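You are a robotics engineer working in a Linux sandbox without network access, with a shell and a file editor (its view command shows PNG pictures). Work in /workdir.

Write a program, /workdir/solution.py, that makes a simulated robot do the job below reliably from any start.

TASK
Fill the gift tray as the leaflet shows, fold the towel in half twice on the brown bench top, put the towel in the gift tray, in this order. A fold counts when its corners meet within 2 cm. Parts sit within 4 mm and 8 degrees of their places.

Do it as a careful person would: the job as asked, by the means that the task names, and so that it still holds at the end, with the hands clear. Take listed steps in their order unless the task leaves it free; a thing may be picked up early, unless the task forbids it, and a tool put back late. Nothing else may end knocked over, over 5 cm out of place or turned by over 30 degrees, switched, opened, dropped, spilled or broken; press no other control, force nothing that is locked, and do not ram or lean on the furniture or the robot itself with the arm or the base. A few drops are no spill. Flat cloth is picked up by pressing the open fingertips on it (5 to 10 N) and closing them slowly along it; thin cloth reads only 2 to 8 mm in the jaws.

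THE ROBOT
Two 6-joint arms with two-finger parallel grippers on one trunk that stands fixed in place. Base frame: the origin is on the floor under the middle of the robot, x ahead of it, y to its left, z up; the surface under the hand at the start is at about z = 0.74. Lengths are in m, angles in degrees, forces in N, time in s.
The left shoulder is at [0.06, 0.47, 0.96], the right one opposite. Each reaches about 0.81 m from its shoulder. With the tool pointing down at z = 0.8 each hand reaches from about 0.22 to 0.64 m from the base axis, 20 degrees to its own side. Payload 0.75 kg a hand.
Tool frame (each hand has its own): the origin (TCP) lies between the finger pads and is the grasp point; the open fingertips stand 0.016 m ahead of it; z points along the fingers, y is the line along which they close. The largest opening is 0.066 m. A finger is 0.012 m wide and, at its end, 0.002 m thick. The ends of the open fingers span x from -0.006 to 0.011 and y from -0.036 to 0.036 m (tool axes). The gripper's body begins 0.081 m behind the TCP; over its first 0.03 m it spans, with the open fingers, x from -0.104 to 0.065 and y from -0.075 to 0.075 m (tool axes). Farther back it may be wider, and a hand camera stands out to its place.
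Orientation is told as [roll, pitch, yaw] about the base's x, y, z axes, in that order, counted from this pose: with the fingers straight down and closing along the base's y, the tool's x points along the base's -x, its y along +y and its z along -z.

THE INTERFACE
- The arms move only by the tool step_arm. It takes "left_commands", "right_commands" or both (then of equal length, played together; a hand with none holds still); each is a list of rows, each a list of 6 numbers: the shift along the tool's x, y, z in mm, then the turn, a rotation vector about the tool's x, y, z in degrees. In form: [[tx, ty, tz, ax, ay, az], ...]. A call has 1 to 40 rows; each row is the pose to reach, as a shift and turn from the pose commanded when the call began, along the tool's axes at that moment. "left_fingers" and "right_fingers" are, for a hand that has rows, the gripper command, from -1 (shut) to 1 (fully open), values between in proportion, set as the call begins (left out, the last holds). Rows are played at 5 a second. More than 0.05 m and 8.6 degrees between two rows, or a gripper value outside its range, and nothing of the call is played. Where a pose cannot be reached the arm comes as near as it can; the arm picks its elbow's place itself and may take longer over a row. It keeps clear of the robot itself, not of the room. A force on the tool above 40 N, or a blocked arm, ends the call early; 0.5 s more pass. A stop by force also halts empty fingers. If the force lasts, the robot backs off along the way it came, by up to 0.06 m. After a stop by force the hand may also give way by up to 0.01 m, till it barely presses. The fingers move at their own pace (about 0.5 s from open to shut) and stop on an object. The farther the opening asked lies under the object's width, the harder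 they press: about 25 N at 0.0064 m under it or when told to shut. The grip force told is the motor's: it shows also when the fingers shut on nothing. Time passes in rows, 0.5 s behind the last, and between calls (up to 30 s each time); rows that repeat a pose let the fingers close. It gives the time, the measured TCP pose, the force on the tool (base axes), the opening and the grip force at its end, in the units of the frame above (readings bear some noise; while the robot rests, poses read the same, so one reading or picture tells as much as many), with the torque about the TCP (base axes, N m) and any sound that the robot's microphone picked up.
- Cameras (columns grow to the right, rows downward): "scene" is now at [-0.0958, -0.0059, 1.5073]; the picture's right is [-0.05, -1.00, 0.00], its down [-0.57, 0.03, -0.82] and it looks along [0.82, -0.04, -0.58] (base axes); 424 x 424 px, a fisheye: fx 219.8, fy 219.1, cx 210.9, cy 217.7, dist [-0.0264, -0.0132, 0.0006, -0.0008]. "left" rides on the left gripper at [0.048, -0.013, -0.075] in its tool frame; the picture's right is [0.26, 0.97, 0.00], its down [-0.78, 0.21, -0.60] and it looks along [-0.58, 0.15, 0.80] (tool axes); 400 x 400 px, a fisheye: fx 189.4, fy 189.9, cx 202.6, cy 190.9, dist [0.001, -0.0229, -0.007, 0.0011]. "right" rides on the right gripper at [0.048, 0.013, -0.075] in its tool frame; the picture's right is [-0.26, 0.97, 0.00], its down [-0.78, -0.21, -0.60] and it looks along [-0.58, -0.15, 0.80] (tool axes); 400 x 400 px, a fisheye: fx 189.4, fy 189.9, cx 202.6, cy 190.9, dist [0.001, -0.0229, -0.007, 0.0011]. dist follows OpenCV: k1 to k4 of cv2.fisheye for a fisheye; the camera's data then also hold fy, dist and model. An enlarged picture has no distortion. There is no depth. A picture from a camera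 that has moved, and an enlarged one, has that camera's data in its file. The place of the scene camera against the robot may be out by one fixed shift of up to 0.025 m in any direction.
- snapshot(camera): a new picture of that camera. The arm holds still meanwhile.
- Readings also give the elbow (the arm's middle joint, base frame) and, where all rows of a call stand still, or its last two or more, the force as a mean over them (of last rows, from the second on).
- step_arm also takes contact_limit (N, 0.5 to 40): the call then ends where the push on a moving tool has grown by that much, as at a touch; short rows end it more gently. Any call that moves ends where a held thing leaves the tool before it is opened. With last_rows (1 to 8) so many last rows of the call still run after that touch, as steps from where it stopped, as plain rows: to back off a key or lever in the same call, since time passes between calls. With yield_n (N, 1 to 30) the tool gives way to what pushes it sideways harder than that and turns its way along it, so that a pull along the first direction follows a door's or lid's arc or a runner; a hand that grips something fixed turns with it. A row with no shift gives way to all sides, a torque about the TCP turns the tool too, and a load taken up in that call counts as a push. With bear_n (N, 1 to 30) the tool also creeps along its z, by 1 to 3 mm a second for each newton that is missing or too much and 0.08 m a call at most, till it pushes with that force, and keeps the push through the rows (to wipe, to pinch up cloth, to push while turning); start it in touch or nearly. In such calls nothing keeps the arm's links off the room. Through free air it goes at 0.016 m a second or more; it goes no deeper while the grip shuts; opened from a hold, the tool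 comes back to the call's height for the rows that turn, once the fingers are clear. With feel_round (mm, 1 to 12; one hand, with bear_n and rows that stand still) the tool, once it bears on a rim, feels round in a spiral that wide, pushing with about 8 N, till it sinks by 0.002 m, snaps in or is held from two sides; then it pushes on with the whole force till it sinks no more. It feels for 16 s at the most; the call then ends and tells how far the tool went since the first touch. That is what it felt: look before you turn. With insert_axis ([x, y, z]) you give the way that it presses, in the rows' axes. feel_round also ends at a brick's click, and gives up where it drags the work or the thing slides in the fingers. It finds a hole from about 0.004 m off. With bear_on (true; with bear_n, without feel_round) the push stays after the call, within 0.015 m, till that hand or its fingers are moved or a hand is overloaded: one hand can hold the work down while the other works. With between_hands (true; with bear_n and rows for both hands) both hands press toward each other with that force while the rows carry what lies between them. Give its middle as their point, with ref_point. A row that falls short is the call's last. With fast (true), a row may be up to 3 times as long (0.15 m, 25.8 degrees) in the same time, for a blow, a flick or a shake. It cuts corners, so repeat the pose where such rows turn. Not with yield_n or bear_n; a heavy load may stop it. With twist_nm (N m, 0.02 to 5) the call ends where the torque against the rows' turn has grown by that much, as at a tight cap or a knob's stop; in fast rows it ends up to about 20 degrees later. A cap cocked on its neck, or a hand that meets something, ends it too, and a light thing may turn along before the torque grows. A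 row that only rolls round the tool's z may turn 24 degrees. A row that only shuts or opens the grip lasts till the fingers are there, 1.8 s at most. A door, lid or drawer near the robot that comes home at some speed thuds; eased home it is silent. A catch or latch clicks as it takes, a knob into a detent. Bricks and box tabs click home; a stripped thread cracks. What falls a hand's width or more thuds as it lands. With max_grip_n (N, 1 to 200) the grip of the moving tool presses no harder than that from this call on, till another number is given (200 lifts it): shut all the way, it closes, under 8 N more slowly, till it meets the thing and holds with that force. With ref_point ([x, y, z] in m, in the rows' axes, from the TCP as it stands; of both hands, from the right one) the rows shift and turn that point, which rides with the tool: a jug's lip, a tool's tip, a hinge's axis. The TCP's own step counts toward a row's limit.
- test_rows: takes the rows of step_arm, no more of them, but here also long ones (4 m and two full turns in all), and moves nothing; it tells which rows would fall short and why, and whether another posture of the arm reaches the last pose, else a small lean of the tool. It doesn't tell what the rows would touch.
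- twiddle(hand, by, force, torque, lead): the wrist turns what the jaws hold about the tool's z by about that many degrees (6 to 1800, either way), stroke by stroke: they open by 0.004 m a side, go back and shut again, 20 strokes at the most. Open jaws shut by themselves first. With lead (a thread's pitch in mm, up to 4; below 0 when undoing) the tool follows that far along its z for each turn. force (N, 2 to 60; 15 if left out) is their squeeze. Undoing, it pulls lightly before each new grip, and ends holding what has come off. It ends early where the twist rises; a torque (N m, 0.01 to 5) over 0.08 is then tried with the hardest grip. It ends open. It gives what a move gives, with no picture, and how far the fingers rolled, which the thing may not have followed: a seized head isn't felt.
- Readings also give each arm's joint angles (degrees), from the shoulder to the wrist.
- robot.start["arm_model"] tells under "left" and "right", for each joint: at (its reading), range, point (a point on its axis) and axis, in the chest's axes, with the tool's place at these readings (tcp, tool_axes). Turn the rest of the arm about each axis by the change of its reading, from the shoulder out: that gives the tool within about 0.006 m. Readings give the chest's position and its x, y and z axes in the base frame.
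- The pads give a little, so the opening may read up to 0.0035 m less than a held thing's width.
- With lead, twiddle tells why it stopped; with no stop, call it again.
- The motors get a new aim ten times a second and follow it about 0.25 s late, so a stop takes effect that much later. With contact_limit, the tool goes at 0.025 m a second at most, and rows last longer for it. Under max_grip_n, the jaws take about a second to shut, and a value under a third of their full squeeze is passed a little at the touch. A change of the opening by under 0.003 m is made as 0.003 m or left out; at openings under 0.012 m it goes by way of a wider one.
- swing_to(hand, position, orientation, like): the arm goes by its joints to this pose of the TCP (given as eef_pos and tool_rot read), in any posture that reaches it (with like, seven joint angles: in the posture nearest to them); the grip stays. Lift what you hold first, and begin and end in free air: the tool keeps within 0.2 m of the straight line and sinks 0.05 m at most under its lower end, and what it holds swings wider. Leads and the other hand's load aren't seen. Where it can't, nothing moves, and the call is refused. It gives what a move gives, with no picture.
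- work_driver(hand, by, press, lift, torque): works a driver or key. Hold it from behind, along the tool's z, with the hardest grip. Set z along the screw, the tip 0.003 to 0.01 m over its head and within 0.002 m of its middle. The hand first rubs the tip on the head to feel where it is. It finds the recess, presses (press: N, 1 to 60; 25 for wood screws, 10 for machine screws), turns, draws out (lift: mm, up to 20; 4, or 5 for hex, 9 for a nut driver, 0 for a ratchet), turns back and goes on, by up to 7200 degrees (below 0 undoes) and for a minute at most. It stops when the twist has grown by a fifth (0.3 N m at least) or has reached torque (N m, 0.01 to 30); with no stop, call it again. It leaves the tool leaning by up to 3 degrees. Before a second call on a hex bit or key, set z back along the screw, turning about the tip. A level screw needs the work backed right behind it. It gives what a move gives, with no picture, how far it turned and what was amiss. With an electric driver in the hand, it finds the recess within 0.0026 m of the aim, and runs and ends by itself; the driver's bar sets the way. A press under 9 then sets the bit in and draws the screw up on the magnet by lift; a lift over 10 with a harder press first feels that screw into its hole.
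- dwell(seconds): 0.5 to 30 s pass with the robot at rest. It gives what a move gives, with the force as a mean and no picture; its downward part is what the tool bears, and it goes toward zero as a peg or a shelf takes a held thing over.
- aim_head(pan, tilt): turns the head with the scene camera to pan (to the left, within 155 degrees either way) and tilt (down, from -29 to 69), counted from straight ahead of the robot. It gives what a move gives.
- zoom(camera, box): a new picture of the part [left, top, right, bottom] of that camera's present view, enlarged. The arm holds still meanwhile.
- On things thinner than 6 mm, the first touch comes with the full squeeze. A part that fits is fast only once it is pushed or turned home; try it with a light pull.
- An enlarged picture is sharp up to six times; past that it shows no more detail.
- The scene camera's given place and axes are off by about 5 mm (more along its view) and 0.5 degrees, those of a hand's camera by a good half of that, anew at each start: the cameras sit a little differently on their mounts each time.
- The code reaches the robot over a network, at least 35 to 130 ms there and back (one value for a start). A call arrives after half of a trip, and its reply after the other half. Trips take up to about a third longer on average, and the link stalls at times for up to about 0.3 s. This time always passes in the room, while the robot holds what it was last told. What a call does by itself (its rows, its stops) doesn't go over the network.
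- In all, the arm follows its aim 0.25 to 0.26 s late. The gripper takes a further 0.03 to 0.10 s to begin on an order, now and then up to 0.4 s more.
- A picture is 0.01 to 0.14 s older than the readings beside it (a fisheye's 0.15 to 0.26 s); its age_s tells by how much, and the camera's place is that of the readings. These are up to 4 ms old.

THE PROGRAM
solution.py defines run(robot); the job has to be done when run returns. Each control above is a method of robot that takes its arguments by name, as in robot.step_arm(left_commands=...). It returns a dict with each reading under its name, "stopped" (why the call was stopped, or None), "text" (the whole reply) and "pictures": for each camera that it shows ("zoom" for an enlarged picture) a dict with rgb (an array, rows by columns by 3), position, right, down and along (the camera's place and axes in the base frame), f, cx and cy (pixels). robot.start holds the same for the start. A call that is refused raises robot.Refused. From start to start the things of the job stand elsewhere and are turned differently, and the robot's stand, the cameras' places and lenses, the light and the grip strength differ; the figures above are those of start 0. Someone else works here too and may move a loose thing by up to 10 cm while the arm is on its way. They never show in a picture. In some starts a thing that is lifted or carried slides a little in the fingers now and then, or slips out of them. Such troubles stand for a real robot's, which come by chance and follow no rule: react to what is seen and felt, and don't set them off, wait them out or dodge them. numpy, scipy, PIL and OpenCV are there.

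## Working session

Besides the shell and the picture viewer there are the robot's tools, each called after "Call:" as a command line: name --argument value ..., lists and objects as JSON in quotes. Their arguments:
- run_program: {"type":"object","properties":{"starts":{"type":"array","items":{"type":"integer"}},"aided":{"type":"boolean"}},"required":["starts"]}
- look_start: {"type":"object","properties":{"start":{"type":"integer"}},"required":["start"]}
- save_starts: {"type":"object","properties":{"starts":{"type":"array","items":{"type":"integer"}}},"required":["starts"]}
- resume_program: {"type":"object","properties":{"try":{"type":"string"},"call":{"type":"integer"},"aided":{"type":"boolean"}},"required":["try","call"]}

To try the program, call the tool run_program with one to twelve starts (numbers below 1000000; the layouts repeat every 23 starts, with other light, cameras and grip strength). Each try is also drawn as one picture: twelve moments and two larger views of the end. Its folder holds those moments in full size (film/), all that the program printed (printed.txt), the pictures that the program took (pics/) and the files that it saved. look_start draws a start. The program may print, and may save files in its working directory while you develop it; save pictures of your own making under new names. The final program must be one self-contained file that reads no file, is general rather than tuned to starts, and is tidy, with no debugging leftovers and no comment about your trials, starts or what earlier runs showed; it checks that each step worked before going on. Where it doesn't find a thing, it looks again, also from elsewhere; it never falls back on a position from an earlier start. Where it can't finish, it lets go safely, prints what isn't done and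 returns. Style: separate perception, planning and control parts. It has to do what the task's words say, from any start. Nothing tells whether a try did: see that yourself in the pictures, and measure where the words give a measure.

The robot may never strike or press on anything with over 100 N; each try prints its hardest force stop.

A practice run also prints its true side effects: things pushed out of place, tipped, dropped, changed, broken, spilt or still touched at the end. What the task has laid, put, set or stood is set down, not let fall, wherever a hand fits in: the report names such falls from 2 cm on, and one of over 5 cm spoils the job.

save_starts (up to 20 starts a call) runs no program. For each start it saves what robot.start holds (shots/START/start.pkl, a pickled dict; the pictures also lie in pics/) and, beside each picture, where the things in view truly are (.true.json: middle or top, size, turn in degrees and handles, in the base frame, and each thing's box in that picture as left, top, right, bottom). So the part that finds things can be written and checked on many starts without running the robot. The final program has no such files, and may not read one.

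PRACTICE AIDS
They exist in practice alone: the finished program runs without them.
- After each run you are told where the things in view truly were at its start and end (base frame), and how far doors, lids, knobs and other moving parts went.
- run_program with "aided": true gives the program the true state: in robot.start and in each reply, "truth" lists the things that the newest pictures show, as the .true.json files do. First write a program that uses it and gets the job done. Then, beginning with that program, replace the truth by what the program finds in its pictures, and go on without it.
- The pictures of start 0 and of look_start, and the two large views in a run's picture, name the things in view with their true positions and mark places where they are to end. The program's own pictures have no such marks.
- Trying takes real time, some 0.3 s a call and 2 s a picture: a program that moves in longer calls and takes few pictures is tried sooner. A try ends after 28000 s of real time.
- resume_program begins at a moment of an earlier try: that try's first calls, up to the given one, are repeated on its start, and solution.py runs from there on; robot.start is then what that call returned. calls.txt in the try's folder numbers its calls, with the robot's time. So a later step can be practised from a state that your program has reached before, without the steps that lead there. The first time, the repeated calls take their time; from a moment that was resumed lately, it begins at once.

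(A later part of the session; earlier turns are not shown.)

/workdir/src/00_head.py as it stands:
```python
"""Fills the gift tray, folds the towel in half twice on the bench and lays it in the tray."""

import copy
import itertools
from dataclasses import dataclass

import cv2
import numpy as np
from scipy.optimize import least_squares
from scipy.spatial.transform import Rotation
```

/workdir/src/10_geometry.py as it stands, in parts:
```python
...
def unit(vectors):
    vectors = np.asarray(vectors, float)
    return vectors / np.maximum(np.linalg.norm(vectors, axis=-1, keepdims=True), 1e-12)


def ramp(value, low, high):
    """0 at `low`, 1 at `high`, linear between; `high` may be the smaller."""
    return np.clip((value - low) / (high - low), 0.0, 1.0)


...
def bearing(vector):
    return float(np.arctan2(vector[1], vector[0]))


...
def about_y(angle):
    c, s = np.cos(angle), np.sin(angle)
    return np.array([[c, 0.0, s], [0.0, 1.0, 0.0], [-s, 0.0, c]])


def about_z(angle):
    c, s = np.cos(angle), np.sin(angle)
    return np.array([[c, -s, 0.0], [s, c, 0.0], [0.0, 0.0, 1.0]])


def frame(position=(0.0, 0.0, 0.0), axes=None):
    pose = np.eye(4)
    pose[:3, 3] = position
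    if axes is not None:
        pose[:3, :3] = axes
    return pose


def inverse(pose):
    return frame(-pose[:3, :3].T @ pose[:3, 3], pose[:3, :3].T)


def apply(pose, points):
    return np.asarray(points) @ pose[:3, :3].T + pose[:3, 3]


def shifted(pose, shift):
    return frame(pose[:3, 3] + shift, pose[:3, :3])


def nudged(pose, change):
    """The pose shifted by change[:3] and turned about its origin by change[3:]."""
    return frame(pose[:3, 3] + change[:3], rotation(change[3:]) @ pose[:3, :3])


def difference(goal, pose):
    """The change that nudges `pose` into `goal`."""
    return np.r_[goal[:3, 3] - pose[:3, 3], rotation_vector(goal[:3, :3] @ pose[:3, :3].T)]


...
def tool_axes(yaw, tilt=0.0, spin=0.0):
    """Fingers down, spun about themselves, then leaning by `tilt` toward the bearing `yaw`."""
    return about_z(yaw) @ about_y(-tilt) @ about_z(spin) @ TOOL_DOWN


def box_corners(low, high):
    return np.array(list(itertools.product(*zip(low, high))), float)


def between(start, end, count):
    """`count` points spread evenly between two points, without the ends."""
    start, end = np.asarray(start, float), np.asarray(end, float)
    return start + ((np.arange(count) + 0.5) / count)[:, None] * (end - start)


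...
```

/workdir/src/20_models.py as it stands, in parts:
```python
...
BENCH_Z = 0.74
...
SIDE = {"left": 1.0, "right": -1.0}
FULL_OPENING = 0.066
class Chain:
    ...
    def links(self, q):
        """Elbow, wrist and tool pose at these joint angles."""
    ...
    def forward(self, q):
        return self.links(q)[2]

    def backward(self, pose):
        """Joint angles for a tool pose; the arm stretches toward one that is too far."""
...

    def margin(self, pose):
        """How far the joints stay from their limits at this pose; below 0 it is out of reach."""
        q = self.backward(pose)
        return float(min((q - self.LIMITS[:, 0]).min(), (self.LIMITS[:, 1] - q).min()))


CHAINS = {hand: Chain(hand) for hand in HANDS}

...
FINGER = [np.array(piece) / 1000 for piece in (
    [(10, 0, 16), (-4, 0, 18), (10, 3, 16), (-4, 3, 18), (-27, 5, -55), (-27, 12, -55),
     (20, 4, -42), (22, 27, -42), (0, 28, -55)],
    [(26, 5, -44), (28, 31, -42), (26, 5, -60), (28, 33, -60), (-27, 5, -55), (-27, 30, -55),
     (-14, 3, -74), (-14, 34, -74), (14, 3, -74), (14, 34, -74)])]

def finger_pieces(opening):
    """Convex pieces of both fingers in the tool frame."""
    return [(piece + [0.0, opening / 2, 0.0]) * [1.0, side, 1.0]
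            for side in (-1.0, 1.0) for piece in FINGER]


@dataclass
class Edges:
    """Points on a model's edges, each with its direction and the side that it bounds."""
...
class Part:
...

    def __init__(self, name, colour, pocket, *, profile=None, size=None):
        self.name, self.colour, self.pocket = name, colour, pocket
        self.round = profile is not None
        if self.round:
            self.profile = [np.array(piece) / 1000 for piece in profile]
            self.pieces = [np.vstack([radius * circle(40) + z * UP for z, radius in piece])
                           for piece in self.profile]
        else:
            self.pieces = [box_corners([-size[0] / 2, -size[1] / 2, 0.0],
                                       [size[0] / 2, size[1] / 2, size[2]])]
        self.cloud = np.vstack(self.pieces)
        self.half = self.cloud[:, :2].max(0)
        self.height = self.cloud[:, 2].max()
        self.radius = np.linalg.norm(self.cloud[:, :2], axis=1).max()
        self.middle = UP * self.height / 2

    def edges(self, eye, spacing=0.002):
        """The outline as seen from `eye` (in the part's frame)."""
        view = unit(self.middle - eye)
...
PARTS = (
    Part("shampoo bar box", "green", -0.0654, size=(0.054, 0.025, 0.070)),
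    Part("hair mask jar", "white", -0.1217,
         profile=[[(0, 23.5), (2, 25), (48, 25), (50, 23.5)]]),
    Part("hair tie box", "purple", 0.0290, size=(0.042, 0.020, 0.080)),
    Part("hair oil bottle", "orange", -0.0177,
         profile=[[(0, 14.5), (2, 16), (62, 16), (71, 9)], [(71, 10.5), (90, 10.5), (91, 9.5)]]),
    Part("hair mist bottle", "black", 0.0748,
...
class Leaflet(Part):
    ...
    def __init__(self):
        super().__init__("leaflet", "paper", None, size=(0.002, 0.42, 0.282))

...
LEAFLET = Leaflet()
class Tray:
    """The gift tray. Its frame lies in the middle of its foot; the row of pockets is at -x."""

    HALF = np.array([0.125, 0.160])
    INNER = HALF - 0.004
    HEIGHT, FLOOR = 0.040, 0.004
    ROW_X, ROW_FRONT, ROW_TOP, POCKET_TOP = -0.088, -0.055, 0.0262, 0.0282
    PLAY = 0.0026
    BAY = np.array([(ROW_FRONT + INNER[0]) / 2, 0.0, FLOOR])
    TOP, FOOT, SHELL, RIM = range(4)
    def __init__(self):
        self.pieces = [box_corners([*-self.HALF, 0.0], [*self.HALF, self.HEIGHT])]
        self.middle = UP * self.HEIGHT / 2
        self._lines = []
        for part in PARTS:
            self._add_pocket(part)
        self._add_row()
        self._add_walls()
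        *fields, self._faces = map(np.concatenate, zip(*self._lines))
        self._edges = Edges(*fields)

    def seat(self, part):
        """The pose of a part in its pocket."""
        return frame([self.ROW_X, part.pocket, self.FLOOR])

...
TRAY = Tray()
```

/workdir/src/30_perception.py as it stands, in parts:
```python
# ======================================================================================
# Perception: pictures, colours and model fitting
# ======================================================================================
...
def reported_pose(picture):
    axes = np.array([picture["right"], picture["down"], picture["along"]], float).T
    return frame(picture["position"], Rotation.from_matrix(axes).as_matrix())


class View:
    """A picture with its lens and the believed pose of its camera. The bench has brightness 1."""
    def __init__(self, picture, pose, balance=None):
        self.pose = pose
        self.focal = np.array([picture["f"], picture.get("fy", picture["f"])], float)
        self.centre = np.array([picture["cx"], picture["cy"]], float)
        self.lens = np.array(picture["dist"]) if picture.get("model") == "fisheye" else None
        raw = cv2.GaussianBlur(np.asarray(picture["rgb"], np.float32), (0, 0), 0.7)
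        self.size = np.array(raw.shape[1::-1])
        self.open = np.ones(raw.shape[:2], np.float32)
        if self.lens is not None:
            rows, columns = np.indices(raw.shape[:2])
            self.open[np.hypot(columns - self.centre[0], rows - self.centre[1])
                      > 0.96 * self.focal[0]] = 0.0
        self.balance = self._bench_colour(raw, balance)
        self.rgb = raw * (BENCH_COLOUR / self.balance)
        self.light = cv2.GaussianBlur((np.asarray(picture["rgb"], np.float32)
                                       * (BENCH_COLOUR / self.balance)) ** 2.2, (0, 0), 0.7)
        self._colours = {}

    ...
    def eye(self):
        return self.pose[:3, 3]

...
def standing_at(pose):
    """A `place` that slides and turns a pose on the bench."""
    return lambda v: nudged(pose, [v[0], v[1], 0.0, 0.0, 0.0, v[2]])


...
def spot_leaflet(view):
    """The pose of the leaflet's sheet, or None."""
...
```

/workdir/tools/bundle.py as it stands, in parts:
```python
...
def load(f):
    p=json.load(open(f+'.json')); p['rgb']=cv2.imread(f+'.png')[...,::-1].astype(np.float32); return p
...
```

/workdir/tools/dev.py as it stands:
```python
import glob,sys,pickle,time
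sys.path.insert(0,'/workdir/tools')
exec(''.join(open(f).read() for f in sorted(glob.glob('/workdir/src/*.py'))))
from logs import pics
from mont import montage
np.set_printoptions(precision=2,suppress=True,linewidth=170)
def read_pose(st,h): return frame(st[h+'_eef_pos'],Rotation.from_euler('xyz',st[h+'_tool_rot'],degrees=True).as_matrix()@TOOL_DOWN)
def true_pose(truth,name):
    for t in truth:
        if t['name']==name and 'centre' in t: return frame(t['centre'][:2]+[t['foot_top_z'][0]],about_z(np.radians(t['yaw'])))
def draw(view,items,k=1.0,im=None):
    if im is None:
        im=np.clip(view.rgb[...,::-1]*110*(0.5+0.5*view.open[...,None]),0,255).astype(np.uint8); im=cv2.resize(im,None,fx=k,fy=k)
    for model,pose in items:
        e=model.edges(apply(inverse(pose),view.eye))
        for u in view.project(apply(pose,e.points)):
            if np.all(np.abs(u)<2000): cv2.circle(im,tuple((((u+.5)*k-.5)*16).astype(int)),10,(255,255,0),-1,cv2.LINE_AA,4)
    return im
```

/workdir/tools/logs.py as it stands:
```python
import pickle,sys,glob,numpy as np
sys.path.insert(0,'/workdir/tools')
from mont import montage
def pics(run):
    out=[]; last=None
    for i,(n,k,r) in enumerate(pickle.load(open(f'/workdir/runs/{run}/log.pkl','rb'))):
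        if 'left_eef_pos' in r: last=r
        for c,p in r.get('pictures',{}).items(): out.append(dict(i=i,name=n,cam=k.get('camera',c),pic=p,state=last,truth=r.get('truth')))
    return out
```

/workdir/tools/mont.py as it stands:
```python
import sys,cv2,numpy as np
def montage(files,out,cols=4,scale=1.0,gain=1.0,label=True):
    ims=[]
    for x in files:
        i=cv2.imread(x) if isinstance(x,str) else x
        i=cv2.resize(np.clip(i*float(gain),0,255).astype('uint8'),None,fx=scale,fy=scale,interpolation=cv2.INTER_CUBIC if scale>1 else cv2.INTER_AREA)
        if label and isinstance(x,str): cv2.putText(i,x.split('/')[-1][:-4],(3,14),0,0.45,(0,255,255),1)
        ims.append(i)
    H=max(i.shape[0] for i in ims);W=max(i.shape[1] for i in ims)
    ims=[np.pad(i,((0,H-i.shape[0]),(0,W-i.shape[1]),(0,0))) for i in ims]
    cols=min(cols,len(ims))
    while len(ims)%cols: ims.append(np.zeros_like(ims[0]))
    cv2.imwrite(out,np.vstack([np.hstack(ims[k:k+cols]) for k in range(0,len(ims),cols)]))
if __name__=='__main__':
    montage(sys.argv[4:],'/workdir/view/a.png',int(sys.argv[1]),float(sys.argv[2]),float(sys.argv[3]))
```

View /workdir/view/a.png

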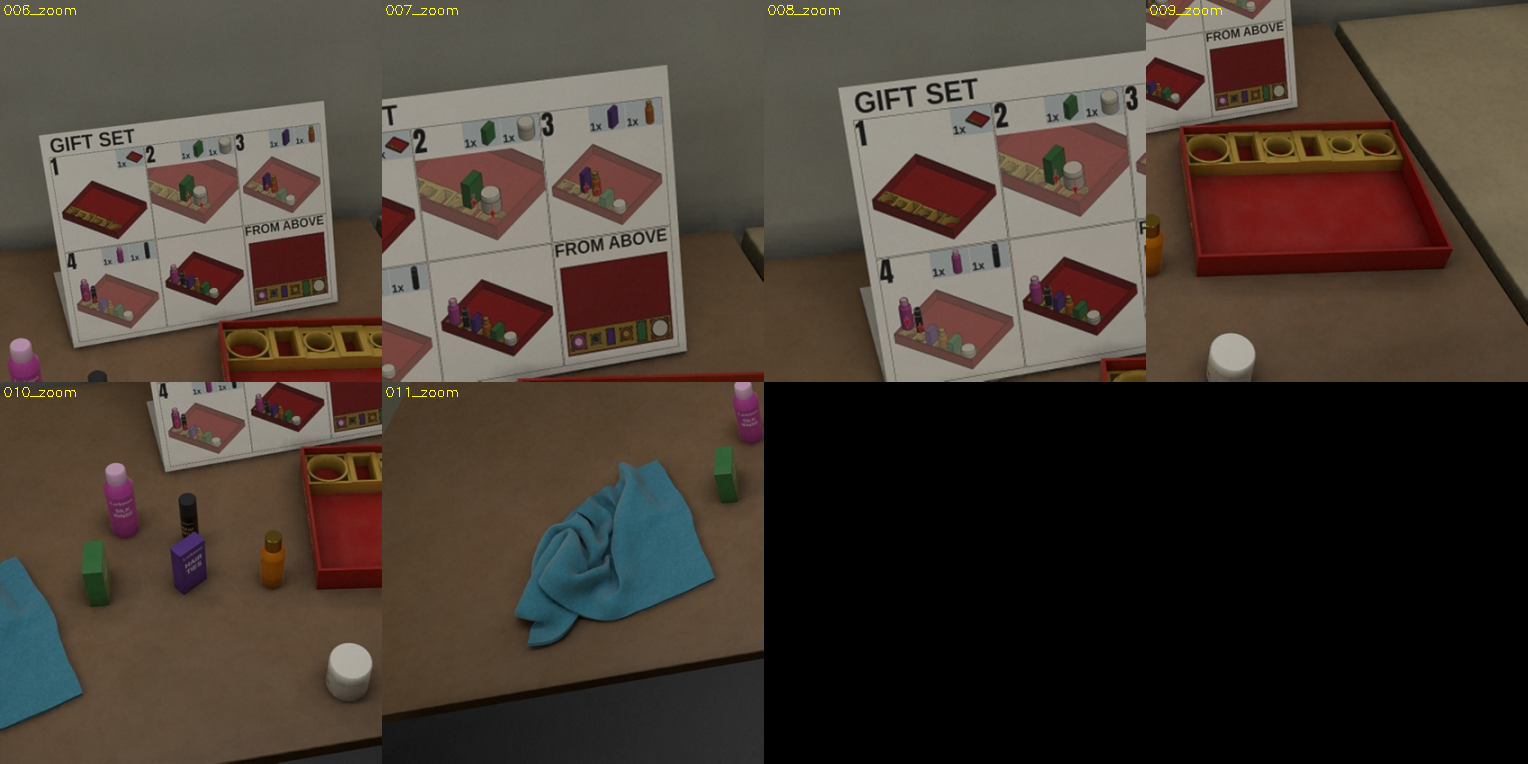

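```bash
cd /workdir && python3 - <<'E'
import re
s=open('src/20_models.py').read()
s=s.replace('size=(0.002, 0.42, 0.282)','size=(0.002, 0.42, 0.295)')
old=s[s.index('def finger_pieces'):s.index('@dataclass\nclass Edges')]
new='''BODY = box_corners([-0.104, -0.075, -0.125], [0.065, 0.075, -0.081])
HAND_CAMERA = box_corners([0.036, -0.026, -0.081], [0.060, 0.026, -0.070])
WRIST_RADIUS = 0.045


def finger_pieces(opening):
    """Convex pieces of both fingers in the tool frame."""
    return [(piece + [0.0, opening / 2, 0.0]) * [1.0, side, 1.0]
            for side in (-1.0, 1.0) for piece in FINGER]


def scattered(piece, spacing):
    """Points about `spacing` apart that fill a convex piece, its corners among them."""
    points = np.vstack([piece, *(between(a, b, 1 + int(np.linalg.norm(a - b) / spacing))
                                 for a, b in itertools.combinations(piece, 2))])
    return points[np.unique(np.round(points / spacing), axis=0, return_index=True)[1]]


@functools.cache
def gripper_points(opening):
    """Points on the gripper in the tool frame."""
    underside = itertools.product(np.linspace(-0.104, 0.065, 11), np.linspace(-0.075, 0.075, 10),
                                  [-0.081])
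    return np.vstack([*(scattered(piece, 0.007) for piece in finger_pieces(opening)),
                      list(underside), scattered(BODY, 0.03), scattered(HAND_CAMERA, 0.012)])


def arm_pieces(hand, joints, opening):
    """Convex pieces that together cover an arm, in the base frame."""
    chain = CHAINS[hand]
    elbow, wrist, tool = chain.links(joints)
    knob = WRIST_RADIUS * np.vstack([np.eye(3), -np.eye(3)])
    spine = [chain.shoulder - 0.2 * UP, chain.shoulder, elbow, wrist, apply(tool, [0.0, 0.0, -0.13])]
    return [apply(tool, piece) for piece in (*finger_pieces(opening), BODY)] + [
        np.vstack([a + knob, b + knob]) for a, b in itertools.pairwise(spine)]


'''
s=s.replace(old,new)
open('src/20_models.py','w').write(s)
s=open('src/00_head.py').read()
s=s.replace('import copy\n','import copy\nimport functools\n')
open('src/00_head.py','w').write(s)
E
cat > src/35_calibration.py <<'E'


# ======================================================================================
# Perception: where the arms and cameras truly are
# ======================================================================================

class Calibration:
    """The errors of both arms and all cameras, found from their views of the tray."""

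    # joint offsets, shift of the arm's base, shift and turn of its camera
    ARM_SPREAD = np.r_[np.radians([1.5, 1.0, 1.0, 3.0, 3.0, 3.0]), [0.006] * 3,
                       [0.003, 0.003, 0.004], np.radians([0.3] * 3)]
    SCENE_SPREAD = np.r_[[0.015] * 3, np.radians([0.5] * 3)]
    SPREADS = {"left": ARM_SPREAD, "right": ARM_SPREAD, "scene": SCENE_SPREAD,
               "tray": np.array([0.05, 0.05, 0.2])}
    VIEW_ERROR = np.r_[[0.0007] * 3, np.radians([0.15] * 3)]
    POSTURES = np.radians([[0, 20, 100, 0, 60, 0], [50, 40, 70, 0, 60, 50]])

    def __init__(self, mounts):
        self.mounts = mounts
        self.errors = {name: np.zeros(len(spread)) for name, spread in self.SPREADS.items()}
        self.sightings = []
        self.tray_guess = None

    def tool(self, hand, joints):
        """The true tool pose at these joint readings."""
        error = self.errors[hand]
        return shifted(CHAINS[hand].forward(joints + error[:6]), error[6:9])

    def joints(self, hand, tool):
        """The joint readings at this true tool pose."""
        error = self.errors[hand]
        return CHAINS[hand].backward(shifted(tool, -error[6:9])) - error[:6]

    def mount(self, hand):
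        return nudged(self.mounts[hand], self.errors[hand][9:])

    def camera(self, name, reported):
        """The true pose of a camera whose pose is reported so."""
        if name == "scene":
            return nudged(reported, self.errors[name])
        joints = CHAINS[name].backward(reported @ inverse(self.mounts[name]))
        return self.tool(name, joints) @ self.mount(name)

    @property
    def tray(self):
        return standing_at(self.tray_guess)(self.errors["tray"])

    def restart(self, tray_guess):
        self.sightings, self.tray_guess = [], tray_guess
        self.errors["tray"] = np.zeros(3)

    def add(self, camera, view, fit):
        """Takes in a free fit of the tray (see sight_tray) to a camera's view."""
        doubt = 4 * np.linalg.inv(fit.information + np.eye(6)) + np.diag(self.VIEW_ERROR ** 2)
        self.sightings.append((camera, view.reported, inverse(fit.pose) @ view.pose,
                               np.linalg.inv(np.linalg.cholesky(doubt))))
        names = ["tray", *{sighting[0]: None for sighting in self.sightings}]
        spread = np.concatenate([self.SPREADS[name] for name in names])
        cuts = np.cumsum([len(self.SPREADS[name]) for name in names])[:-1]

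        def misses(scaled):
            self.errors.update(zip(names, np.split(scaled * spread, cuts)))
            seen = [weight @ difference(self.camera(name, reported), self.tray @ relative)
                    for name, reported, relative, weight in self.sightings]
            tips = [(self.tool(hand, q) - CHAINS[hand].forward(q))[:3, 3] / 0.007
                    for hand in HANDS if hand in names for q in self.POSTURES]
            return np.concatenate([scaled, *tips, *(miss / (1 + miss @ miss / 40) ** 0.25
                                                    for miss in seen)])

        start = np.concatenate([self.errors[name] for name in names]) / spread
        misses(least_squares(misses, start, max_nfev=6).x)
E
cat > src/50_planning.py <<'E'


# ======================================================================================
# Planning: free space, grasps and paths
# ======================================================================================

GRIP_POINT = np.array([0.003, 0.0, 0.004])
AMPLE = 0.06
ROW_STEP, ROW_TURN = 0.03, np.radians(7.0)
PARKED = {hand: frame([0.28, 0.62 * SIDE[hand], 1.06], TOOL_DOWN) for hand in HANDS}


class Room:
    """What stands on the bench, and how far an arm stays from it."""

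    def __init__(self, calibration):
        self.calibration = calibration
        self.poses = {}

    def gap(self, points, without=()):
        """The least distance of the points from the bench and its things, AMPLE at the most."""
        x, y, z = points.T
        gap = min(AMPLE, z.min() - BENCH_Z,
                  np.maximum(x - 0.17, z - 0.80).min(), np.maximum(y + 0.72, z - 0.95).min())
        for thing, pose in self.poses.items():
            if thing in without:
                continue
            low, high = apply(pose, thing.bounds).min(0), apply(pose, thing.bounds).max(0)
            near = points[np.all((points > low - AMPLE) & (points < high + AMPLE), axis=1)]
            if len(near):
                gap = min(gap, thing.distance(apply(inverse(pose), near)).min())
        return float(gap)

    def reach(self, hand, tool):
        """How far the joints stay from their limits at this tool pose, in radians."""
        return CHAINS[hand].margin(self.calibration.joints(hand, tool))

    def arm_gap(self, hand, joints, shape, without=()):
        """The gap of an arm whose tool carries the points `shape`."""
        elbow, wrist, _ = CHAINS[hand].links(joints)
        tool = self.calibration.tool(hand, joints)
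        spine = np.vstack([between(elbow, wrist, 6), between(wrist, apply(tool, [0, 0, -0.12]), 3)])
        return min(self.gap(apply(tool, shape), without), self.gap(spine, without) - WRIST_RADIUS
                   + 0.02)


def eased(count):
    """Shares of a way for `count` rows that start and end gently."""
    share = np.arange(1, count + 1) / count
    return share - 0.6 * np.sin(2 * np.pi * share) / (2 * np.pi)


def joint_line(hand, start, end, step=ROW_STEP):
    """Rows of joint angles that sweep from one posture to another."""
    poses = [CHAINS[hand].forward(start + share * (end - start)) for share in np.linspace(0, 1, 9)]
    moves = np.array([difference(b, a) for a, b in itertools.pairwise(poses)])
    count = 8 * 1.6 * max(np.linalg.norm(moves[:, :3], axis=1).max() / (1.4 * step),
                          np.linalg.norm(moves[:, 3:], axis=1).max() / ROW_TURN)
    return [start + share * (end - start) for share in eased(max(1, int(np.ceil(count))))]


def pose_line(start, end, step=ROW_STEP):
    """Tool poses along the straight line from one to another."""
    change = difference(end, start)
    count = 1.6 * max(np.linalg.norm(change[:3]) / (1.4 * step), np.linalg.norm(change[3:]) / ROW_TURN)
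    return [nudged(start, share * change) for share in eased(max(1, int(np.ceil(count))))]


def plan_travel(room, hand, start, end, shape, without=()):
    """Rows of joint angles from one posture to another that keep clear of things, or None."""
    chain = CHAINS[hand]

    def raised(joints, lift, pull):
        pose = chain.forward(joints)
        inward = unit((chain.shoulder - pose[:3, 3]) * [1.0, 1.0, 0.0])
        return chain.limited(chain.backward(shifted(pose, lift * UP + pull * inward)))

    def gap(joints):
        return room.arm_gap(hand, joints, shape, without)

    level = max(chain.forward(start)[2, 3], chain.forward(end)[2, 3])
    ends = gap(start), gap(end)
    best, best_lack = None, 0.008
    for lift, pull in ((None, 0.0), (0.0, 0.0), (0.04, 0.0), (0.08, 0.0), (0.08, 0.06),
                       (0.13, 0.03), (0.13, 0.12), (0.2, 0.1)):
        vias = [] if lift is None else [
            raised(joints, level + lift - chain.forward(joints)[2, 3], pull)
            for joints in (start, end)]
        rows = [row for a, b in itertools.pairwise([start, *vias, end])
                for row in joint_line(hand, a, b)]
        tips = np.array([chain.forward(row)[:3, 3] for row in rows])
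        wanted = np.min([np.full(len(rows), 0.03)] + [
            least - 0.001 + 0.15 * np.linalg.norm(tips - chain.forward(joints)[:3, 3], axis=1)
            for least, joints in zip(ends, (start, end))], axis=0)
        lack = max(need - gap(row) for need, row in zip(wanted, rows))
        if lack <= 0:
            return rows
        if lack < best_lack:
            best, best_lack = rows, lack
    return best


def plan_tray_views(room, hand, tray):
    """Tool poses, as different as may be, from which a hand's camera sees the tray."""
    middle = apply(tray, TRAY.middle)
    toward = bearing(middle - CHAINS[hand].shoulder)
    mount = room.calibration.mount(hand)
    sight = unit([-0.35, 0.08 * SIDE[hand], 0.93])
    wishes = ((0, 0, 0), (0, 5, 85), (0, 5, -85), (40, 30, -30), (-40, 30, 30), (0, 35, 0))
    if hand == "left":
        wishes = ((0, 30, 0), (0, 45, 60), (0, 45, -60), (-25, 20, 10))
    poses = []
    for swing, tilt, spin in np.radians(wishes):
        for distance, lean in itertools.product((0.27, 0.32, 0.38, 0.45, 0.53), (0.0, 0.2, 0.4)):
            axes = tool_axes(toward + swing, tilt + lean, spin)
            pose = frame(middle - axes @ (distance * sight + mount[:3, 3]), axes)
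            joints = room.calibration.joints(hand, pose)
            if room.reach(hand, pose) > 0.1 and room.arm_gap(
                    hand, joints, gripper_points(FULL_OPENING)) > 0.039:
                poses.append(pose)
                break
    return poses


@dataclass
class Transfer:
    """One way to carry a part: `grip` is the tool's pose in its frame, `goal` where it is set down."""
    hand: str
    grip: np.ndarray
    goal: np.ndarray
    cost: float


def grip_width(part, grip):
    return 2 * (part.radius if part.round else float(np.abs(grip[:2, 1]) @ part.half))


def open_for(part, grip, play):
    return round(min(FULL_OPENING, grip_width(part, grip) + 2 * play), 3)


def hover_height(part, pose, tool):
    """How far over a grasp the fingertips are well above the part."""
    return max(0.04, apply(pose, part.cloud)[:, 2].max() + 0.04 - tool[2, 3])


def grasp_cost(room, hand, part, pose, grip, play):
    """The cost of lowering the hand to this grip on the part at `pose`; inf if it cannot."""
    tool = pose @ grip
    column = [shifted(tool, share * hover_height(part, pose, tool) * UP) for share in (0, 0.5, 1)]
    reach = min(room.reach(hand, each) for each in column)
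    if reach < np.radians(4.0):
        return np.inf
    shape = gripper_points(open_for(part, grip, play))
    if part.distance(apply(grip, shape)).min() < 0.0025:
        return np.inf
    gap = min(room.gap(apply(each, shape), [part]) for each in column)
    if gap < 0.003:
        return np.inf
    joints = room.calibration.joints(hand, tool)
    return (0.02 * (0.012 / min(gap, 0.02)) ** 2 * 10 + 0.5 * ramp(reach, 0.35, 0.07)
            + 0.08 * joints[5] ** 2 + 0.1 * joints[3] ** 2)


def plan_transfer(room, hand, part, goals, tilts):
    """The cheapest way for a hand to take the part and stand it at one of the goals, or None."""
    pose = room.poses[part]
    quarters = np.radians([0, 90, 180, 270])
    yaws = np.radians(np.arange(0, 360, 15)) if part.round else quarters
    best = None
    for tilt in np.radians(tilts):
        cost = 1.5 * tilt ** 2
        if best is not None and cost > best.cost:
            break
        grips = [frame(part.grip_height * UP, tool_axes(yaw, tilt)) @ frame(-GRIP_POINT)
                 for yaw in yaws]
        takes = [(grasp_cost(room, hand, part, pose, grip, 0.012)
                  + 8 * (grip_width(part, grip) - 2 * part.half.min()), grip) for grip in grips]
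        takes = sorted((take for take in takes if take[0] < np.inf), key=lambda take: take[0])
        for take_cost, grip in takes[:1 if part.round else 4]:
            for goal, turn in itertools.product(goals, yaws if part.round else quarters[::2]):
                goal = goal @ frame(axes=about_z(turn))
                total = cost + take_cost + grasp_cost(room, hand, part, goal, grip, 0.004)
                if total < (np.inf if best is None else best.cost):
                    best = Transfer(hand, grip, goal, total)
    return best
E
python3 - <<'E'
s=open('/workdir/src/20_models.py').read()
old=s[s.index('    def margin(self, pose)'):s.index('CHAINS = ')]
s=s.replace(old,'''    def margin(self, q):
        """How far the joints stay from their limits; below 0 the posture is out of reach."""
        return float(min((q - self.LIMITS[:, 0]).min(), (self.LIMITS[:, 1] - q).min()))

    def limited(self, q):
        return np.clip(q, self.LIMITS[:, 0] + 0.05, self.LIMITS[:, 1] - 0.05)


''')
s=s.replace('''    def __init__(self, name, colour, pocket, *, profile=None, size=None):
        self.name, self.colour, self.pocket = name, colour, pocket
''','''    def __init__(self, name, colour, pocket, grip_height, *, profile=None, size=None):
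        self.name, self.colour, self.pocket, self.grip_height = name, colour, pocket, grip_height
''')
s=s.replace('''        self.middle = UP * self.height / 2

    def edges(self, eye, spacing=0.002)''','''        self.middle = UP * self.height / 2
        self.bounds = box_corners(self.cloud.min(0), self.cloud.max(0))

    def edges(self, eye, spacing=0.002)''')
for a,b in (('-0.0654, size','-0.0654, 0.055, size'),('-0.1217,\n','-0.1217, 0.043,\n'),('0.0290, size','0.0290, 0.062, size'),('-0.0177,\n','-0.0177, 0.055,\n'),('0.0748,\n','0.0748, 0.075,\n'),('0.1267,\n','0.1267, 0.077,\n'),('"paper", None,','"paper", None, None,')):
    assert a in s,a
    s=s.replace(a,b)
s=s.replace('''        self.middle = UP * self.HEIGHT / 2
''','''        self.middle, self.bounds = UP * self.HEIGHT / 2, self.pieces[0]
''')
open('/workdir/src/20_models.py','w').write(s)
s=open('/workdir/src/30_perception.py').read()
s=s.replace('''        self.pose = pose
        self.focal''','''        self.pose, self.reported = pose, reported_pose(picture)
        self.focal''')
open('/workdir/src/30_perception.py','w').write(s)
E
cat > /tmp/a.py <<'E'
exec(open('/workdir/tools/dev.py').read())
import json
print(len(gripper_points(0.066)))
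for s in range(23):
    T=json.load(open(f'/workdir/shots/{s}/pics/000_scene.true.json'))['things']
    st=pickle.load(open(f'/workdir/shots/{s}/start.pkl','rb'))
    for c in HANDS: T+=json.load(open(f'/workdir/shots/{s}/pics/000_{c}.true.json'))['things']
    cal=Calibration({h:inverse(read_pose(st,h))@reported_pose(st['pictures'][h]) for h in HANDS})
    room=Room(cal); tray=room.poses[TRAY]=true_pose(T,'gift tray')
    v=View(st['pictures']['scene'],reported_pose(st['pictures']['scene']))
    far=apply(tray,TRAY.bounds)[:,0].max()
    room.poses[LEAFLET]=frame([far+0.03,tray[1,3]+.1,BENCH_Z],about_y(LEAFLET.LEAN))
    for p in PARTS:
        if true_pose(T,p.name) is not None: room.poses[p]=true_pose(T,p.name)
    t0=time.time(); out=[len(plan_tray_views(room,h,tray)) for h in HANDS]
    for p in PARTS:
        if p not in room.poses: continue
        tr=plan_transfer(room,'right',p,[tray@TRAY.seat(p)],(0,10,-10,20,-20,30,40,50))
        out.append('--' if tr is None else '%2d/%.2f/%d'%(np.degrees(np.arccos(-tr.grip[2,2]))+.5,tr.cost,grip_width(p,tr.grip)*1000))
        room.poses[p]=tray@TRAY.seat(p)
    print(s,out,'%.1f'%(time.time()-t0))
E
python3 /tmp/a.py
```

```text
732
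0 [0, 0, '--', '--', '20/1.07/42', '10/0.72/32', '20/0.69/24', '--'] 0.8
1 [0, 0, '20/1.38/25', '30/2.82/50', '--', '--', '--', '--'] 0.3
2 [0, 0, ' 0/0.35/25', '10/2.50/50', '30/1.56/20', '10/0.72/32', '30/1.44/24', ' 0/0.15/40'] 1.0
3 [0, 0, '20/1.30/25', '10/2.10/50', ' 0/0.32/20', '10/0.66/32', '30/1.33/24', '--'] 1.0
4 [0, 0, '--', '20/2.24/50', '30/1.51/20', '30/2.13/32', '20/0.57/24', '10/0.28/40'] 1.1
5 [0, 0, '--', '20/2.10/50', '10/0.48/20', '10/0.49/32', '30/1.24/24', '20/0.42/40'] 1.1
6 [0, 0, '10/0.45/25', '20/2.14/50', '20/0.89/20', ' 0/0.25/32', '40/2.61/24', '30/1.58/40'] 1.0
7 [0, 0, '--', ' 0/2.78/50', '10/0.47/42', '10/0.60/32', '30/1.55/24', '20/1.00/40'] 1.0
8 [0, 0, ' 0/0.34/25', ' 0/2.25/50', ' 0/0.29/20', ' 0/0.26/32', ' 0/0.17/24', '20/0.43/40'] 1.2
9 [0, 0, '--', '20/2.09/50', '10/0.34/20', ' 0/0.27/32', ' 0/0.16/24', '30/1.31/40'] 1.1
10 [0, 0, '--', '10/2.16/50', '10/0.73/42', ' 0/0.35/32', '20/0.69/24', '30/1.03/40'] 1.0
11 [0, 0, '20/2.46/54', ' 0/3.08/50', '--', '--', '--', '20/0.52/40'] 0.7
12 [0, 0, '--', '20/2.10/50', '20/0.79/42', '--', '20/0.42/24', '50/2.70/40'] 0.8
13 [0, 0, '30/2.47/54', '20/2.69/50', '20/0.91/20', '10/0.70/32', '--', '--'] 0.5
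14 [0, 0, '10/1.66/54', '20/1.99/50', ' 0/0.25/20', ' 0/0.38/32', '20/1.09/24', ' 0/0.22/40'] 1.2
15 [0, 0, '30/1.30/25', '10/2.28/50', ' 0/0.23/20', '10/0.59/32', '10/0.22/24', '30/0.97/40'] 1.1
16 [0, 0, '--', '20/2.48/50', '10/0.37/20', ' 0/0.29/32', '30/1.42/24', '10/0.22/40'] 1.0
17 [0, 0, '--', '20/2.12/50', '30/2.09/42', ' 0/0.40/32', '10/0.51/24', '10/0.31/40'] 1.2
18 [0, 0, ' 0/0.57/25', '20/2.15/50', '20/1.63/42', '20/1.86/32', '10/0.30/24', '10/0.19/40'] 1.2
19 [0, 0, '10/0.41/25', '20/2.01/50', '20/0.81/20', '--', '40/4.02/24', '30/0.79/40'] 0.7
20 [0, 0, '10/0.51/25', '--', '--', '20/1.24/32', '20/0.98/24', ' 0/0.20/40'] 0.8
21 [0, 0, '--', '--', '10/0.42/20', '10/0.34/32', '--', '10/0.45/40'] 0.7
22 [0, 0, ' 0/0.32/25', '20/2.07/50', '10/1.70/42', '30/2.14/32', '10/0.28/24', '50/2.62/40'] 0.9
```

```bash
cd /workdir && python3 - <<'E'
s=open('/workdir/src/50_planning.py').read()
s=s.replace('AMPLE = 0.06','AMPLE = 0.085')
s=s.replace('''        return min(self.gap(apply(tool, shape), without), self.gap(spine, without) - WRIST_RADIUS
                   + 0.02)''','''        return min(self.gap(apply(tool, shape), without), self.gap(spine, without) - WRIST_RADIUS)''')
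s=s.replace("(0.02 * (0.012 / min(gap, 0.02)) ** 2 * 10 +","(0.2 * (0.012 / min(gap, 0.02)) ** 2 +")
s+='''

def plan_insertion(room, part):
    seat = room.poses[TRAY] @ TRAY.seat(part)
    return plan_transfer(room, "right", part, [seat], (0, 10, -10, 20, -20, 30, 40))


def plan_relay(room, part, spots):
    """A transfer by either hand to a free spot from where the part is easy to insert, or None."""
    pose = room.poses[part]
    post = np.linspace(0.2, 1.0, 5)[:, None] * part.height * UP + 0.1 * UP
    plans = []
    for hand in HANDS:
        def drawback(spot):
            spans = [np.linalg.norm((spot - CHAINS[each].shoulder)[:2]) for each in ("right", hand)]
            return (8 * max(spans[0] - 0.48, 0.0) + 4 * max(spans[1] - 0.55, 0.0)
                    + 0.5 * np.linalg.norm(spot - pose[:3, 3]) + 12 * (AMPLE - room.gap(
                        spot + post - 0.1 * UP, [part], floor=False)))

        chosen = []
        for spot in sorted(spots, key=drawback):
            if len(chosen) < 4 and all(np.linalg.norm(spot - other) > 0.06 for other in chosen):
                chosen.append(spot)
        for spot in chosen:
            goals = [frame(spot, about_z(yaw))
                     for yaw in np.radians([0] if part.round else [0, 30, 60, 90, 120, 150])]
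            first = plan_transfer(room, hand, part, goals, (0, 15, -15, 30, 40, 50, 60, 75, 90))
            if first is None:
                continue
            room.poses[part] = first.goal
            second = plan_insertion(room, part)
            room.poses[part] = pose
            if second is not None:
                first.cost += second.cost
                plans.append(first)
                break
    return min(plans, key=lambda plan: plan.cost, default=None)
'''
s=s.replace('''    post = np.linspace(0.2, 1.0, 5)[:, None] * part.height * UP + 0.1 * UP
''','''    post = np.array([0.03, 0.06, 0.09])[:, None] * UP
''').replace('''12 * (AMPLE - room.gap(
                        spot + post - 0.1 * UP, [part], floor=False)))''','''12 * (AMPLE - room.thing_gap(spot + post, [part])))''')
s=s.replace('''    def gap(self, points, without=()):
        """The least distance of the points from the bench and its things, AMPLE at the most."""
        x, y, z = points.T
        gap = min(AMPLE, z.min() - BENCH_Z,
                  np.maximum(x - 0.17, z - 0.80).min(), np.maximum(y + 0.72, z - 0.95).min())
        for thing''','''    def gap(self, points, without=()):
        """The least distance from the things, the bench, the robot's stand and the next table."""
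        x, y, z = points.T
        return min(self.thing_gap(points, without), z.min() - BENCH_Z,
                   np.maximum(x - 0.17, z - 0.80).min(), np.maximum(y + 0.72, z - 0.95).min())

    def thing_gap(self, points, without=()):
        """The least distance of the points from the things on the bench, AMPLE at the most."""
        gap = AMPLE
        for thing''')
open('/workdir/src/50_planning.py','w').write(s)
s=open('/workdir/src/20_models.py').read()
s=s.replace('-0.1217, 0.043','-0.1217, 0.046').replace('-0.0654, 0.055','-0.0654, 0.058').replace('0.0290, 0.062','0.0290, 0.066')
open('/workdir/src/20_models.py','w').write(s)
s=open('/tmp/a.py').read()
s=s.replace('''        out.append(''','''        if tr is None:
            tw=[t for t in T if t['name']=='towel'][0]; poly=cv2.convexHull(np.float32(np.array(tw['corners'])[:,:2])); bt=[t for t in T if 'bench' in t['name']][0]
            spots=[np.array([x,y,BENCH_Z]) for x in np.arange(bt['top'][0]-.37+.05,.6,.02) for y in np.arange(-.45,.15,.02) if cv2.pointPolygonTest(poly,(x,y),True)<-.04 and np.max(np.abs(apply(inverse(tray),[x,y,BENCH_Z])[:2])-TRAY.HALF)>.04]
            r=plan_relay(room,p,spots); out.append('XXXXX' if r is None else r.hand[0].upper()+'%2d/%.2f(%.2f %.2f)'%(np.degrees(np.arccos(-r.grip[2,2]))+.5,r.cost,*r.goal[:2,3]))
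        else: out.append(''')
open('/tmp/a.py','w').write(s)
E
python3 /tmp/a.py
```

```text
732
0 [4, 6, 'L15/1.06(0.28 -0.05)', '20/3.05/50', '20/0.98/42', '10/0.72/32', '20/0.69/24', 'L40/1.84(0.28 -0.05)'] 1.6
1 [4, 6, '10/1.13/54', '30/2.14/50', 'L15/0.92(0.34 -0.05)', 'L30/1.28(0.34 -0.05)', 'XXXXX', 'L30/2.25(0.34 -0.05)'] 1.8
2 [4, 5, ' 0/0.32/25', '10/1.66/50', '30/1.47/20', '10/0.72/32', '30/1.44/24', ' 0/0.15/40'] 1.1
3 [4, 6, '20/1.22/25', '10/1.26/50', ' 0/0.30/20', '10/0.66/32', '30/1.33/24', 'L40/1.62(0.34 -0.07)'] 1.4
4 [4, 5, 'XXXXX', ' 0/1.46/50', '30/1.48/20', '30/2.13/32', '20/0.57/24', '10/0.28/40'] 1.3
5 [4, 6, 'XXXXX', ' 0/1.40/50', '10/0.47/20', '10/0.49/32', '30/1.24/24', '20/0.42/40'] 1.2
6 [4, 5, '10/0.41/25', '10/1.72/50', '20/0.87/20', ' 0/0.25/32', '40/2.61/24', '30/1.58/40'] 1.0
7 [4, 5, 'R30/2.01(0.33 -0.07)', ' 0/1.82/50', '10/0.40/42', '10/0.60/32', '30/1.55/24', '20/1.00/40'] 1.2
8 [3, 5, ' 0/0.31/25', ' 0/1.28/50', ' 0/0.29/20', ' 0/0.26/32', ' 0/0.17/24', '20/0.43/40'] 1.2
9 [4, 5, 'XXXXX', ' 0/1.45/50', '10/0.34/20', ' 0/0.27/32', ' 0/0.16/24', '30/1.31/40'] 1.4
10 [4, 5, 'L30/1.33(0.28 -0.15)', ' 0/1.26/50', '10/0.65/42', ' 0/0.35/32', '20/0.69/24', '30/1.03/40'] 1.3
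11 [4, 6, '20/1.85/54', ' 0/1.89/50', 'XXXXX', 'XXXXX', 'L30/1.12(0.28 -0.05)', '20/0.52/40'] 1.6
12 [4, 5, 'L 0/0.40(0.24 -0.03)', ' 0/1.42/50', '20/0.70/42', 'L15/0.54(0.24 -0.03)', '20/0.42/24', '50/2.70/40'] 1.9
13 [4, 6, '30/1.79/54', '30/2.52/50', '20/0.90/20', '10/0.70/32', 'L30/1.93(0.34 -0.07)', 'L40/4.14(0.34 -0.07)'] 1.4
14 [4, 5, '10/1.19/54', '10/1.41/50', ' 0/0.25/20', ' 0/0.38/32', '20/1.09/24', ' 0/0.22/40'] 1.3
15 [4, 5, '30/1.25/25', ' 0/1.42/50', ' 0/0.23/20', '10/0.59/32', '10/0.22/24', '30/0.97/40'] 1.3
16 [4, 5, 'XXXXX', '10/1.67/50', '10/0.37/20', ' 0/0.29/32', '30/1.42/24', '10/0.22/40'] 1.2
17 [4, 6, 'XXXXX', ' 0/1.33/50', '30/1.87/42', ' 0/0.40/32', '10/0.51/24', '10/0.31/40'] 1.5
18 [4, 5, ' 0/0.53/25', ' 0/1.40/50', '20/1.25/42', '20/1.86/32', '10/0.30/24', '10/0.19/40'] 1.4
19 [4, 5, '10/0.39/25', '10/1.45/50', '20/0.79/20', 'L50/2.61(0.34 -0.07)', '40/4.02/24', '30/0.79/40'] 1.3
20 [4, 5, '10/0.43/25', '40/2.86/50', 'L30/2.13(0.34 -0.13)', '20/1.24/32', '20/0.98/24', ' 0/0.20/40'] 1.1
21 [4, 6, 'L40/2.57(0.28 -0.01)', 'L15/2.21(0.28 -0.01)', '10/0.39/20', '10/0.34/32', 'L40/1.80(0.28 0.01)', '10/0.45/40'] 2.3
22 [4, 5, ' 0/0.30/25', ' 0/1.42/50', '10/1.17/42', '30/2.14/32', '10/0.28/24', '50/2.62/40'] 0.9
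```

```bash
cd /workdir && python3 tools/mont.py 3 1.2 2.2 runs/006_start0/pics/034_zoom.png runs/006_start0/pics/037_zoom.png runs/006_start0/pics/040_zoom.png
```

```text
(no output)
```

View /workdir/view/a.png

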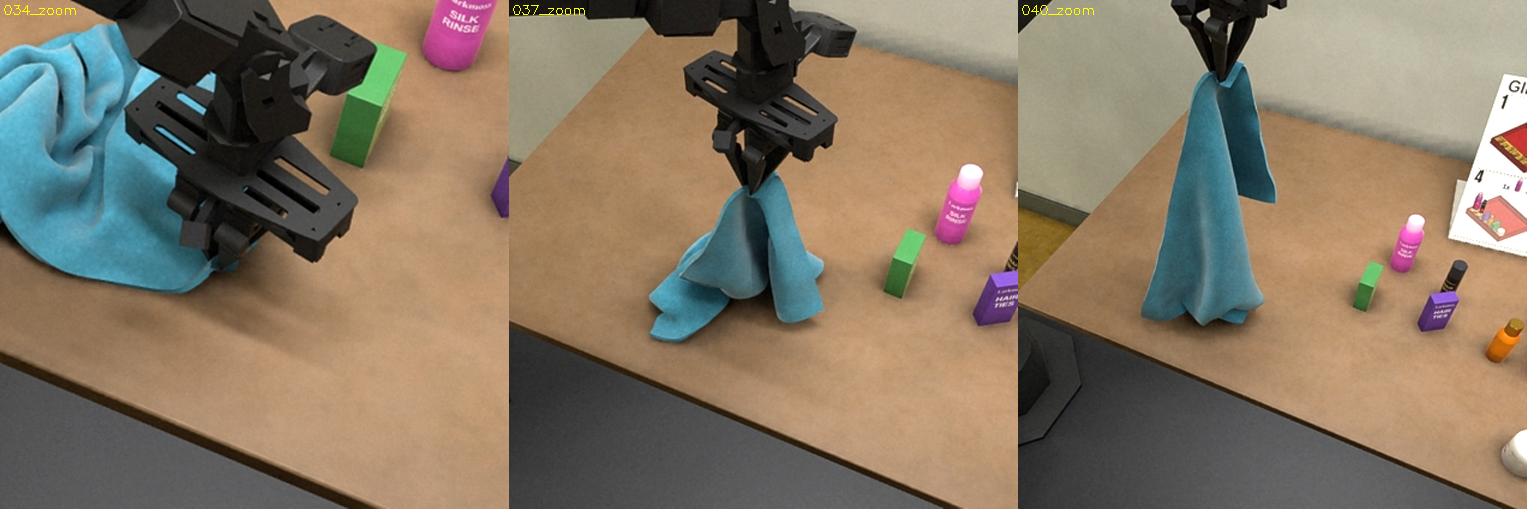

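```bash
cd /workdir && python3 - <<'E'
s=open('/workdir/src/20_models.py').read()
old=s[s.index('BODY = '):s.index('WRIST_RADIUS')]
s=s.replace(old,'''# The gripper's rail, its bracket and its camera.
BODY = [box_corners([-0.040, -0.077, -0.125], [0.040, 0.077, -0.078]),
        box_corners([-0.106, -0.030, -0.160], [-0.040, 0.030, -0.081]),
        box_corners([0.035, -0.030, -0.110], [0.065, 0.030, -0.070])]
''')
old=s[s.index('    underside = '):s.index('def arm_pieces')]
s=s.replace(old,'''    return np.vstack([*(scattered(piece, 0.007) for piece in finger_pieces(opening)),
                      *(scattered(piece, 0.013) for piece in BODY)])


''')
s=s.replace("(*finger_pieces(opening), BODY)]","finger_pieces(opening) + BODY]")
open('/workdir/src/20_models.py','w').write(s)
s=open('/tmp/a.py').read()
s=s.replace("room.poses[LEAFLET]=frame([far+0.03,tray[1,3]+.1,BENCH_Z],about_y(LEAFLET.LEAN))","room.poses[LEAFLET]=spot_leaflet(v); print('   leaflet',None if room.poses[LEAFLET] is None else room.poses[LEAFLET][:2,3],far)\n    if room.poses[LEAFLET] is None: room.poses[LEAFLET]=frame([far+0.03,tray[1,3]+.1,BENCH_Z],about_y(LEAFLET.LEAN))")
open('/tmp/a.py','w').write(s)
E
python3 /tmp/a.py
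```

```text
946
   leaflet [ 0.74 -0.23] 0.6960512047463068
0 [4, 6, 'L15/1.06(0.28 -0.05)', '20/3.05/50', '20/0.98/42', '10/0.72/32', '20/0.69/24', 'L40/1.84(0.28 -0.05)'] 1.6
   leaflet [ 0.82 -0.11] 0.7022856195381366
1 [4, 6, '10/1.13/54', '30/2.14/50', 'L15/0.92(0.34 -0.05)', 'L30/1.28(0.34 -0.05)', 'XXXXX', 'L30/2.25(0.34 -0.05)'] 1.8
   leaflet [ 0.65 -0.25] 0.611157182029683
2 [4, 5, ' 0/0.32/25', '10/1.66/50', '30/1.48/20', '10/0.72/32', '30/1.44/24', ' 0/0.15/40'] 1.2
   leaflet [ 0.74 -0.17] 0.6524692561010935
3 [4, 6, '20/1.22/25', '10/1.26/50', ' 0/0.30/20', '10/0.66/32', '30/1.33/24', 'L40/1.62(0.34 -0.07)'] 1.5
   leaflet [ 0.71 -0.29] 0.6750071802529456
4 [4, 5, 'XXXXX', ' 0/1.46/50', '30/1.48/20', '30/2.13/32', '20/0.57/24', '10/0.28/40'] 1.4
   leaflet [ 0.76 -0.25] 0.687041052188255
5 [4, 6, 'XXXXX', ' 0/1.40/50', '10/0.47/20', '10/0.49/32', '30/1.00/24', '20/0.42/40'] 1.3
   leaflet [ 0.74 -0.29] 0.6339114737736944
6 [4, 5, '10/0.41/25', '10/1.72/50', '20/0.87/20', ' 0/0.25/32', '40/2.61/24', '30/1.58/40'] 1.1
   leaflet [ 0.73 -0.29] 0.6552649694108679
7 [4, 5, 'R30/2.04(0.33 -0.07)', ' 0/1.82/50', '10/0.40/42', '10/0.60/32', '30/1.55/24', '20/1.00/40'] 1.3
   leaflet [ 0.72 -0.43] 0.6736034407565014
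8 [3, 5, ' 0/0.31/25', ' 0/1.28/50', ' 0/0.29/20', ' 0/0.26/32', ' 0/0.17/24', '20/0.43/40'] 1.3
   leaflet [ 0.75 -0.38] 0.6241895611673804
9 [4, 5, '40/3.24/54', ' 0/1.45/50', '10/0.34/20', ' 0/0.27/32', ' 0/0.16/24', '30/1.31/40'] 1.3
   leaflet [ 0.72 -0.18] 0.6154692561010935
10 [4, 5, 'L30/1.33(0.28 -0.15)', ' 0/1.26/50', '10/0.65/42', ' 0/0.35/32', '20/0.69/24', '30/1.03/40'] 1.4
   leaflet [ 0.7  -0.16] 0.6630364252393982
11 [4, 6, '20/1.85/54', ' 0/1.89/50', 'XXXXX', 'XXXXX', 'L30/1.12(0.28 -0.05)', '20/0.52/40'] 1.6
   leaflet [ 0.63 -0.22] 0.588
12 [4, 5, 'L 0/0.40(0.24 -0.03)', ' 0/1.42/50', '20/0.70/42', 'L15/0.54(0.24 -0.03)', '20/0.42/24', '50/2.57/40'] 1.9
   leaflet [ 0.82 -0.21] 0.7546034407565014
13 [4, 6, '30/1.79/54', '20/2.56/50', '20/0.90/20', '10/0.70/32', 'L30/1.93(0.34 -0.07)', 'L40/4.14(0.34 -0.07)'] 1.4
   leaflet [ 0.72 -0.38] 0.6422710450974531
14 [4, 5, '10/1.19/54', '10/1.41/50', ' 0/0.25/20', ' 0/0.38/32', '20/1.09/24', ' 0/0.22/40'] 1.4
   leaflet [ 0.68 -0.27] 0.6002649694108679
15 [4, 5, '30/1.21/25', ' 0/1.42/50', ' 0/0.23/20', '10/0.59/32', '10/0.22/24', '30/0.97/40'] 1.3
   leaflet None 0.6695552240444278
16 [4, 5, 'XXXXX', '10/1.70/50', '10/0.37/20', ' 0/0.29/32', '30/1.42/24', '10/0.22/40'] 1.3
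   leaflet [ 0.71 -0.23] 0.6830512047463068
17 [4, 6, 'XXXXX', ' 0/1.33/50', '30/1.87/42', ' 0/0.40/32', '10/0.51/24', '10/0.31/40'] 1.6
   leaflet None 0.6182856195381365
18 [4, 5, ' 0/0.53/25', ' 0/1.38/50', '20/1.25/42', '20/1.86/32', '10/0.30/24', '10/0.19/40'] 1.5
   leaflet [ 0.74 -0.15] 0.6323227200910998
19 [4, 5, '10/0.39/25', '10/1.45/50', '20/0.79/20', 'L50/2.61(0.34 -0.07)', '50/3.59/24', '30/0.79/40'] 1.4
   leaflet [ 0.81 -0.2 ] 0.6674886392736483
20 [4, 5, ' 0/0.55/25', '40/2.86/50', 'L30/2.13(0.34 -0.13)', '20/1.24/32', '20/0.98/24', ' 0/0.20/40'] 1.1
   leaflet [ 0.7  -0.07] 0.6219114737736944
21 [4, 6, 'L40/2.57(0.28 -0.01)', 'L15/2.21(0.28 -0.01)', '10/0.39/20', '10/0.34/32', '50/3.49/24', '10/0.45/40'] 2.0
   leaflet [ 0.7  -0.33] 0.6550180921586207
22 [4, 5, ' 0/0.30/25', ' 0/1.42/50', '10/1.17/42', 'L30/1.28(0.28 -0.05)', '10/0.28/24', '50/2.62/40'] 1.7
```

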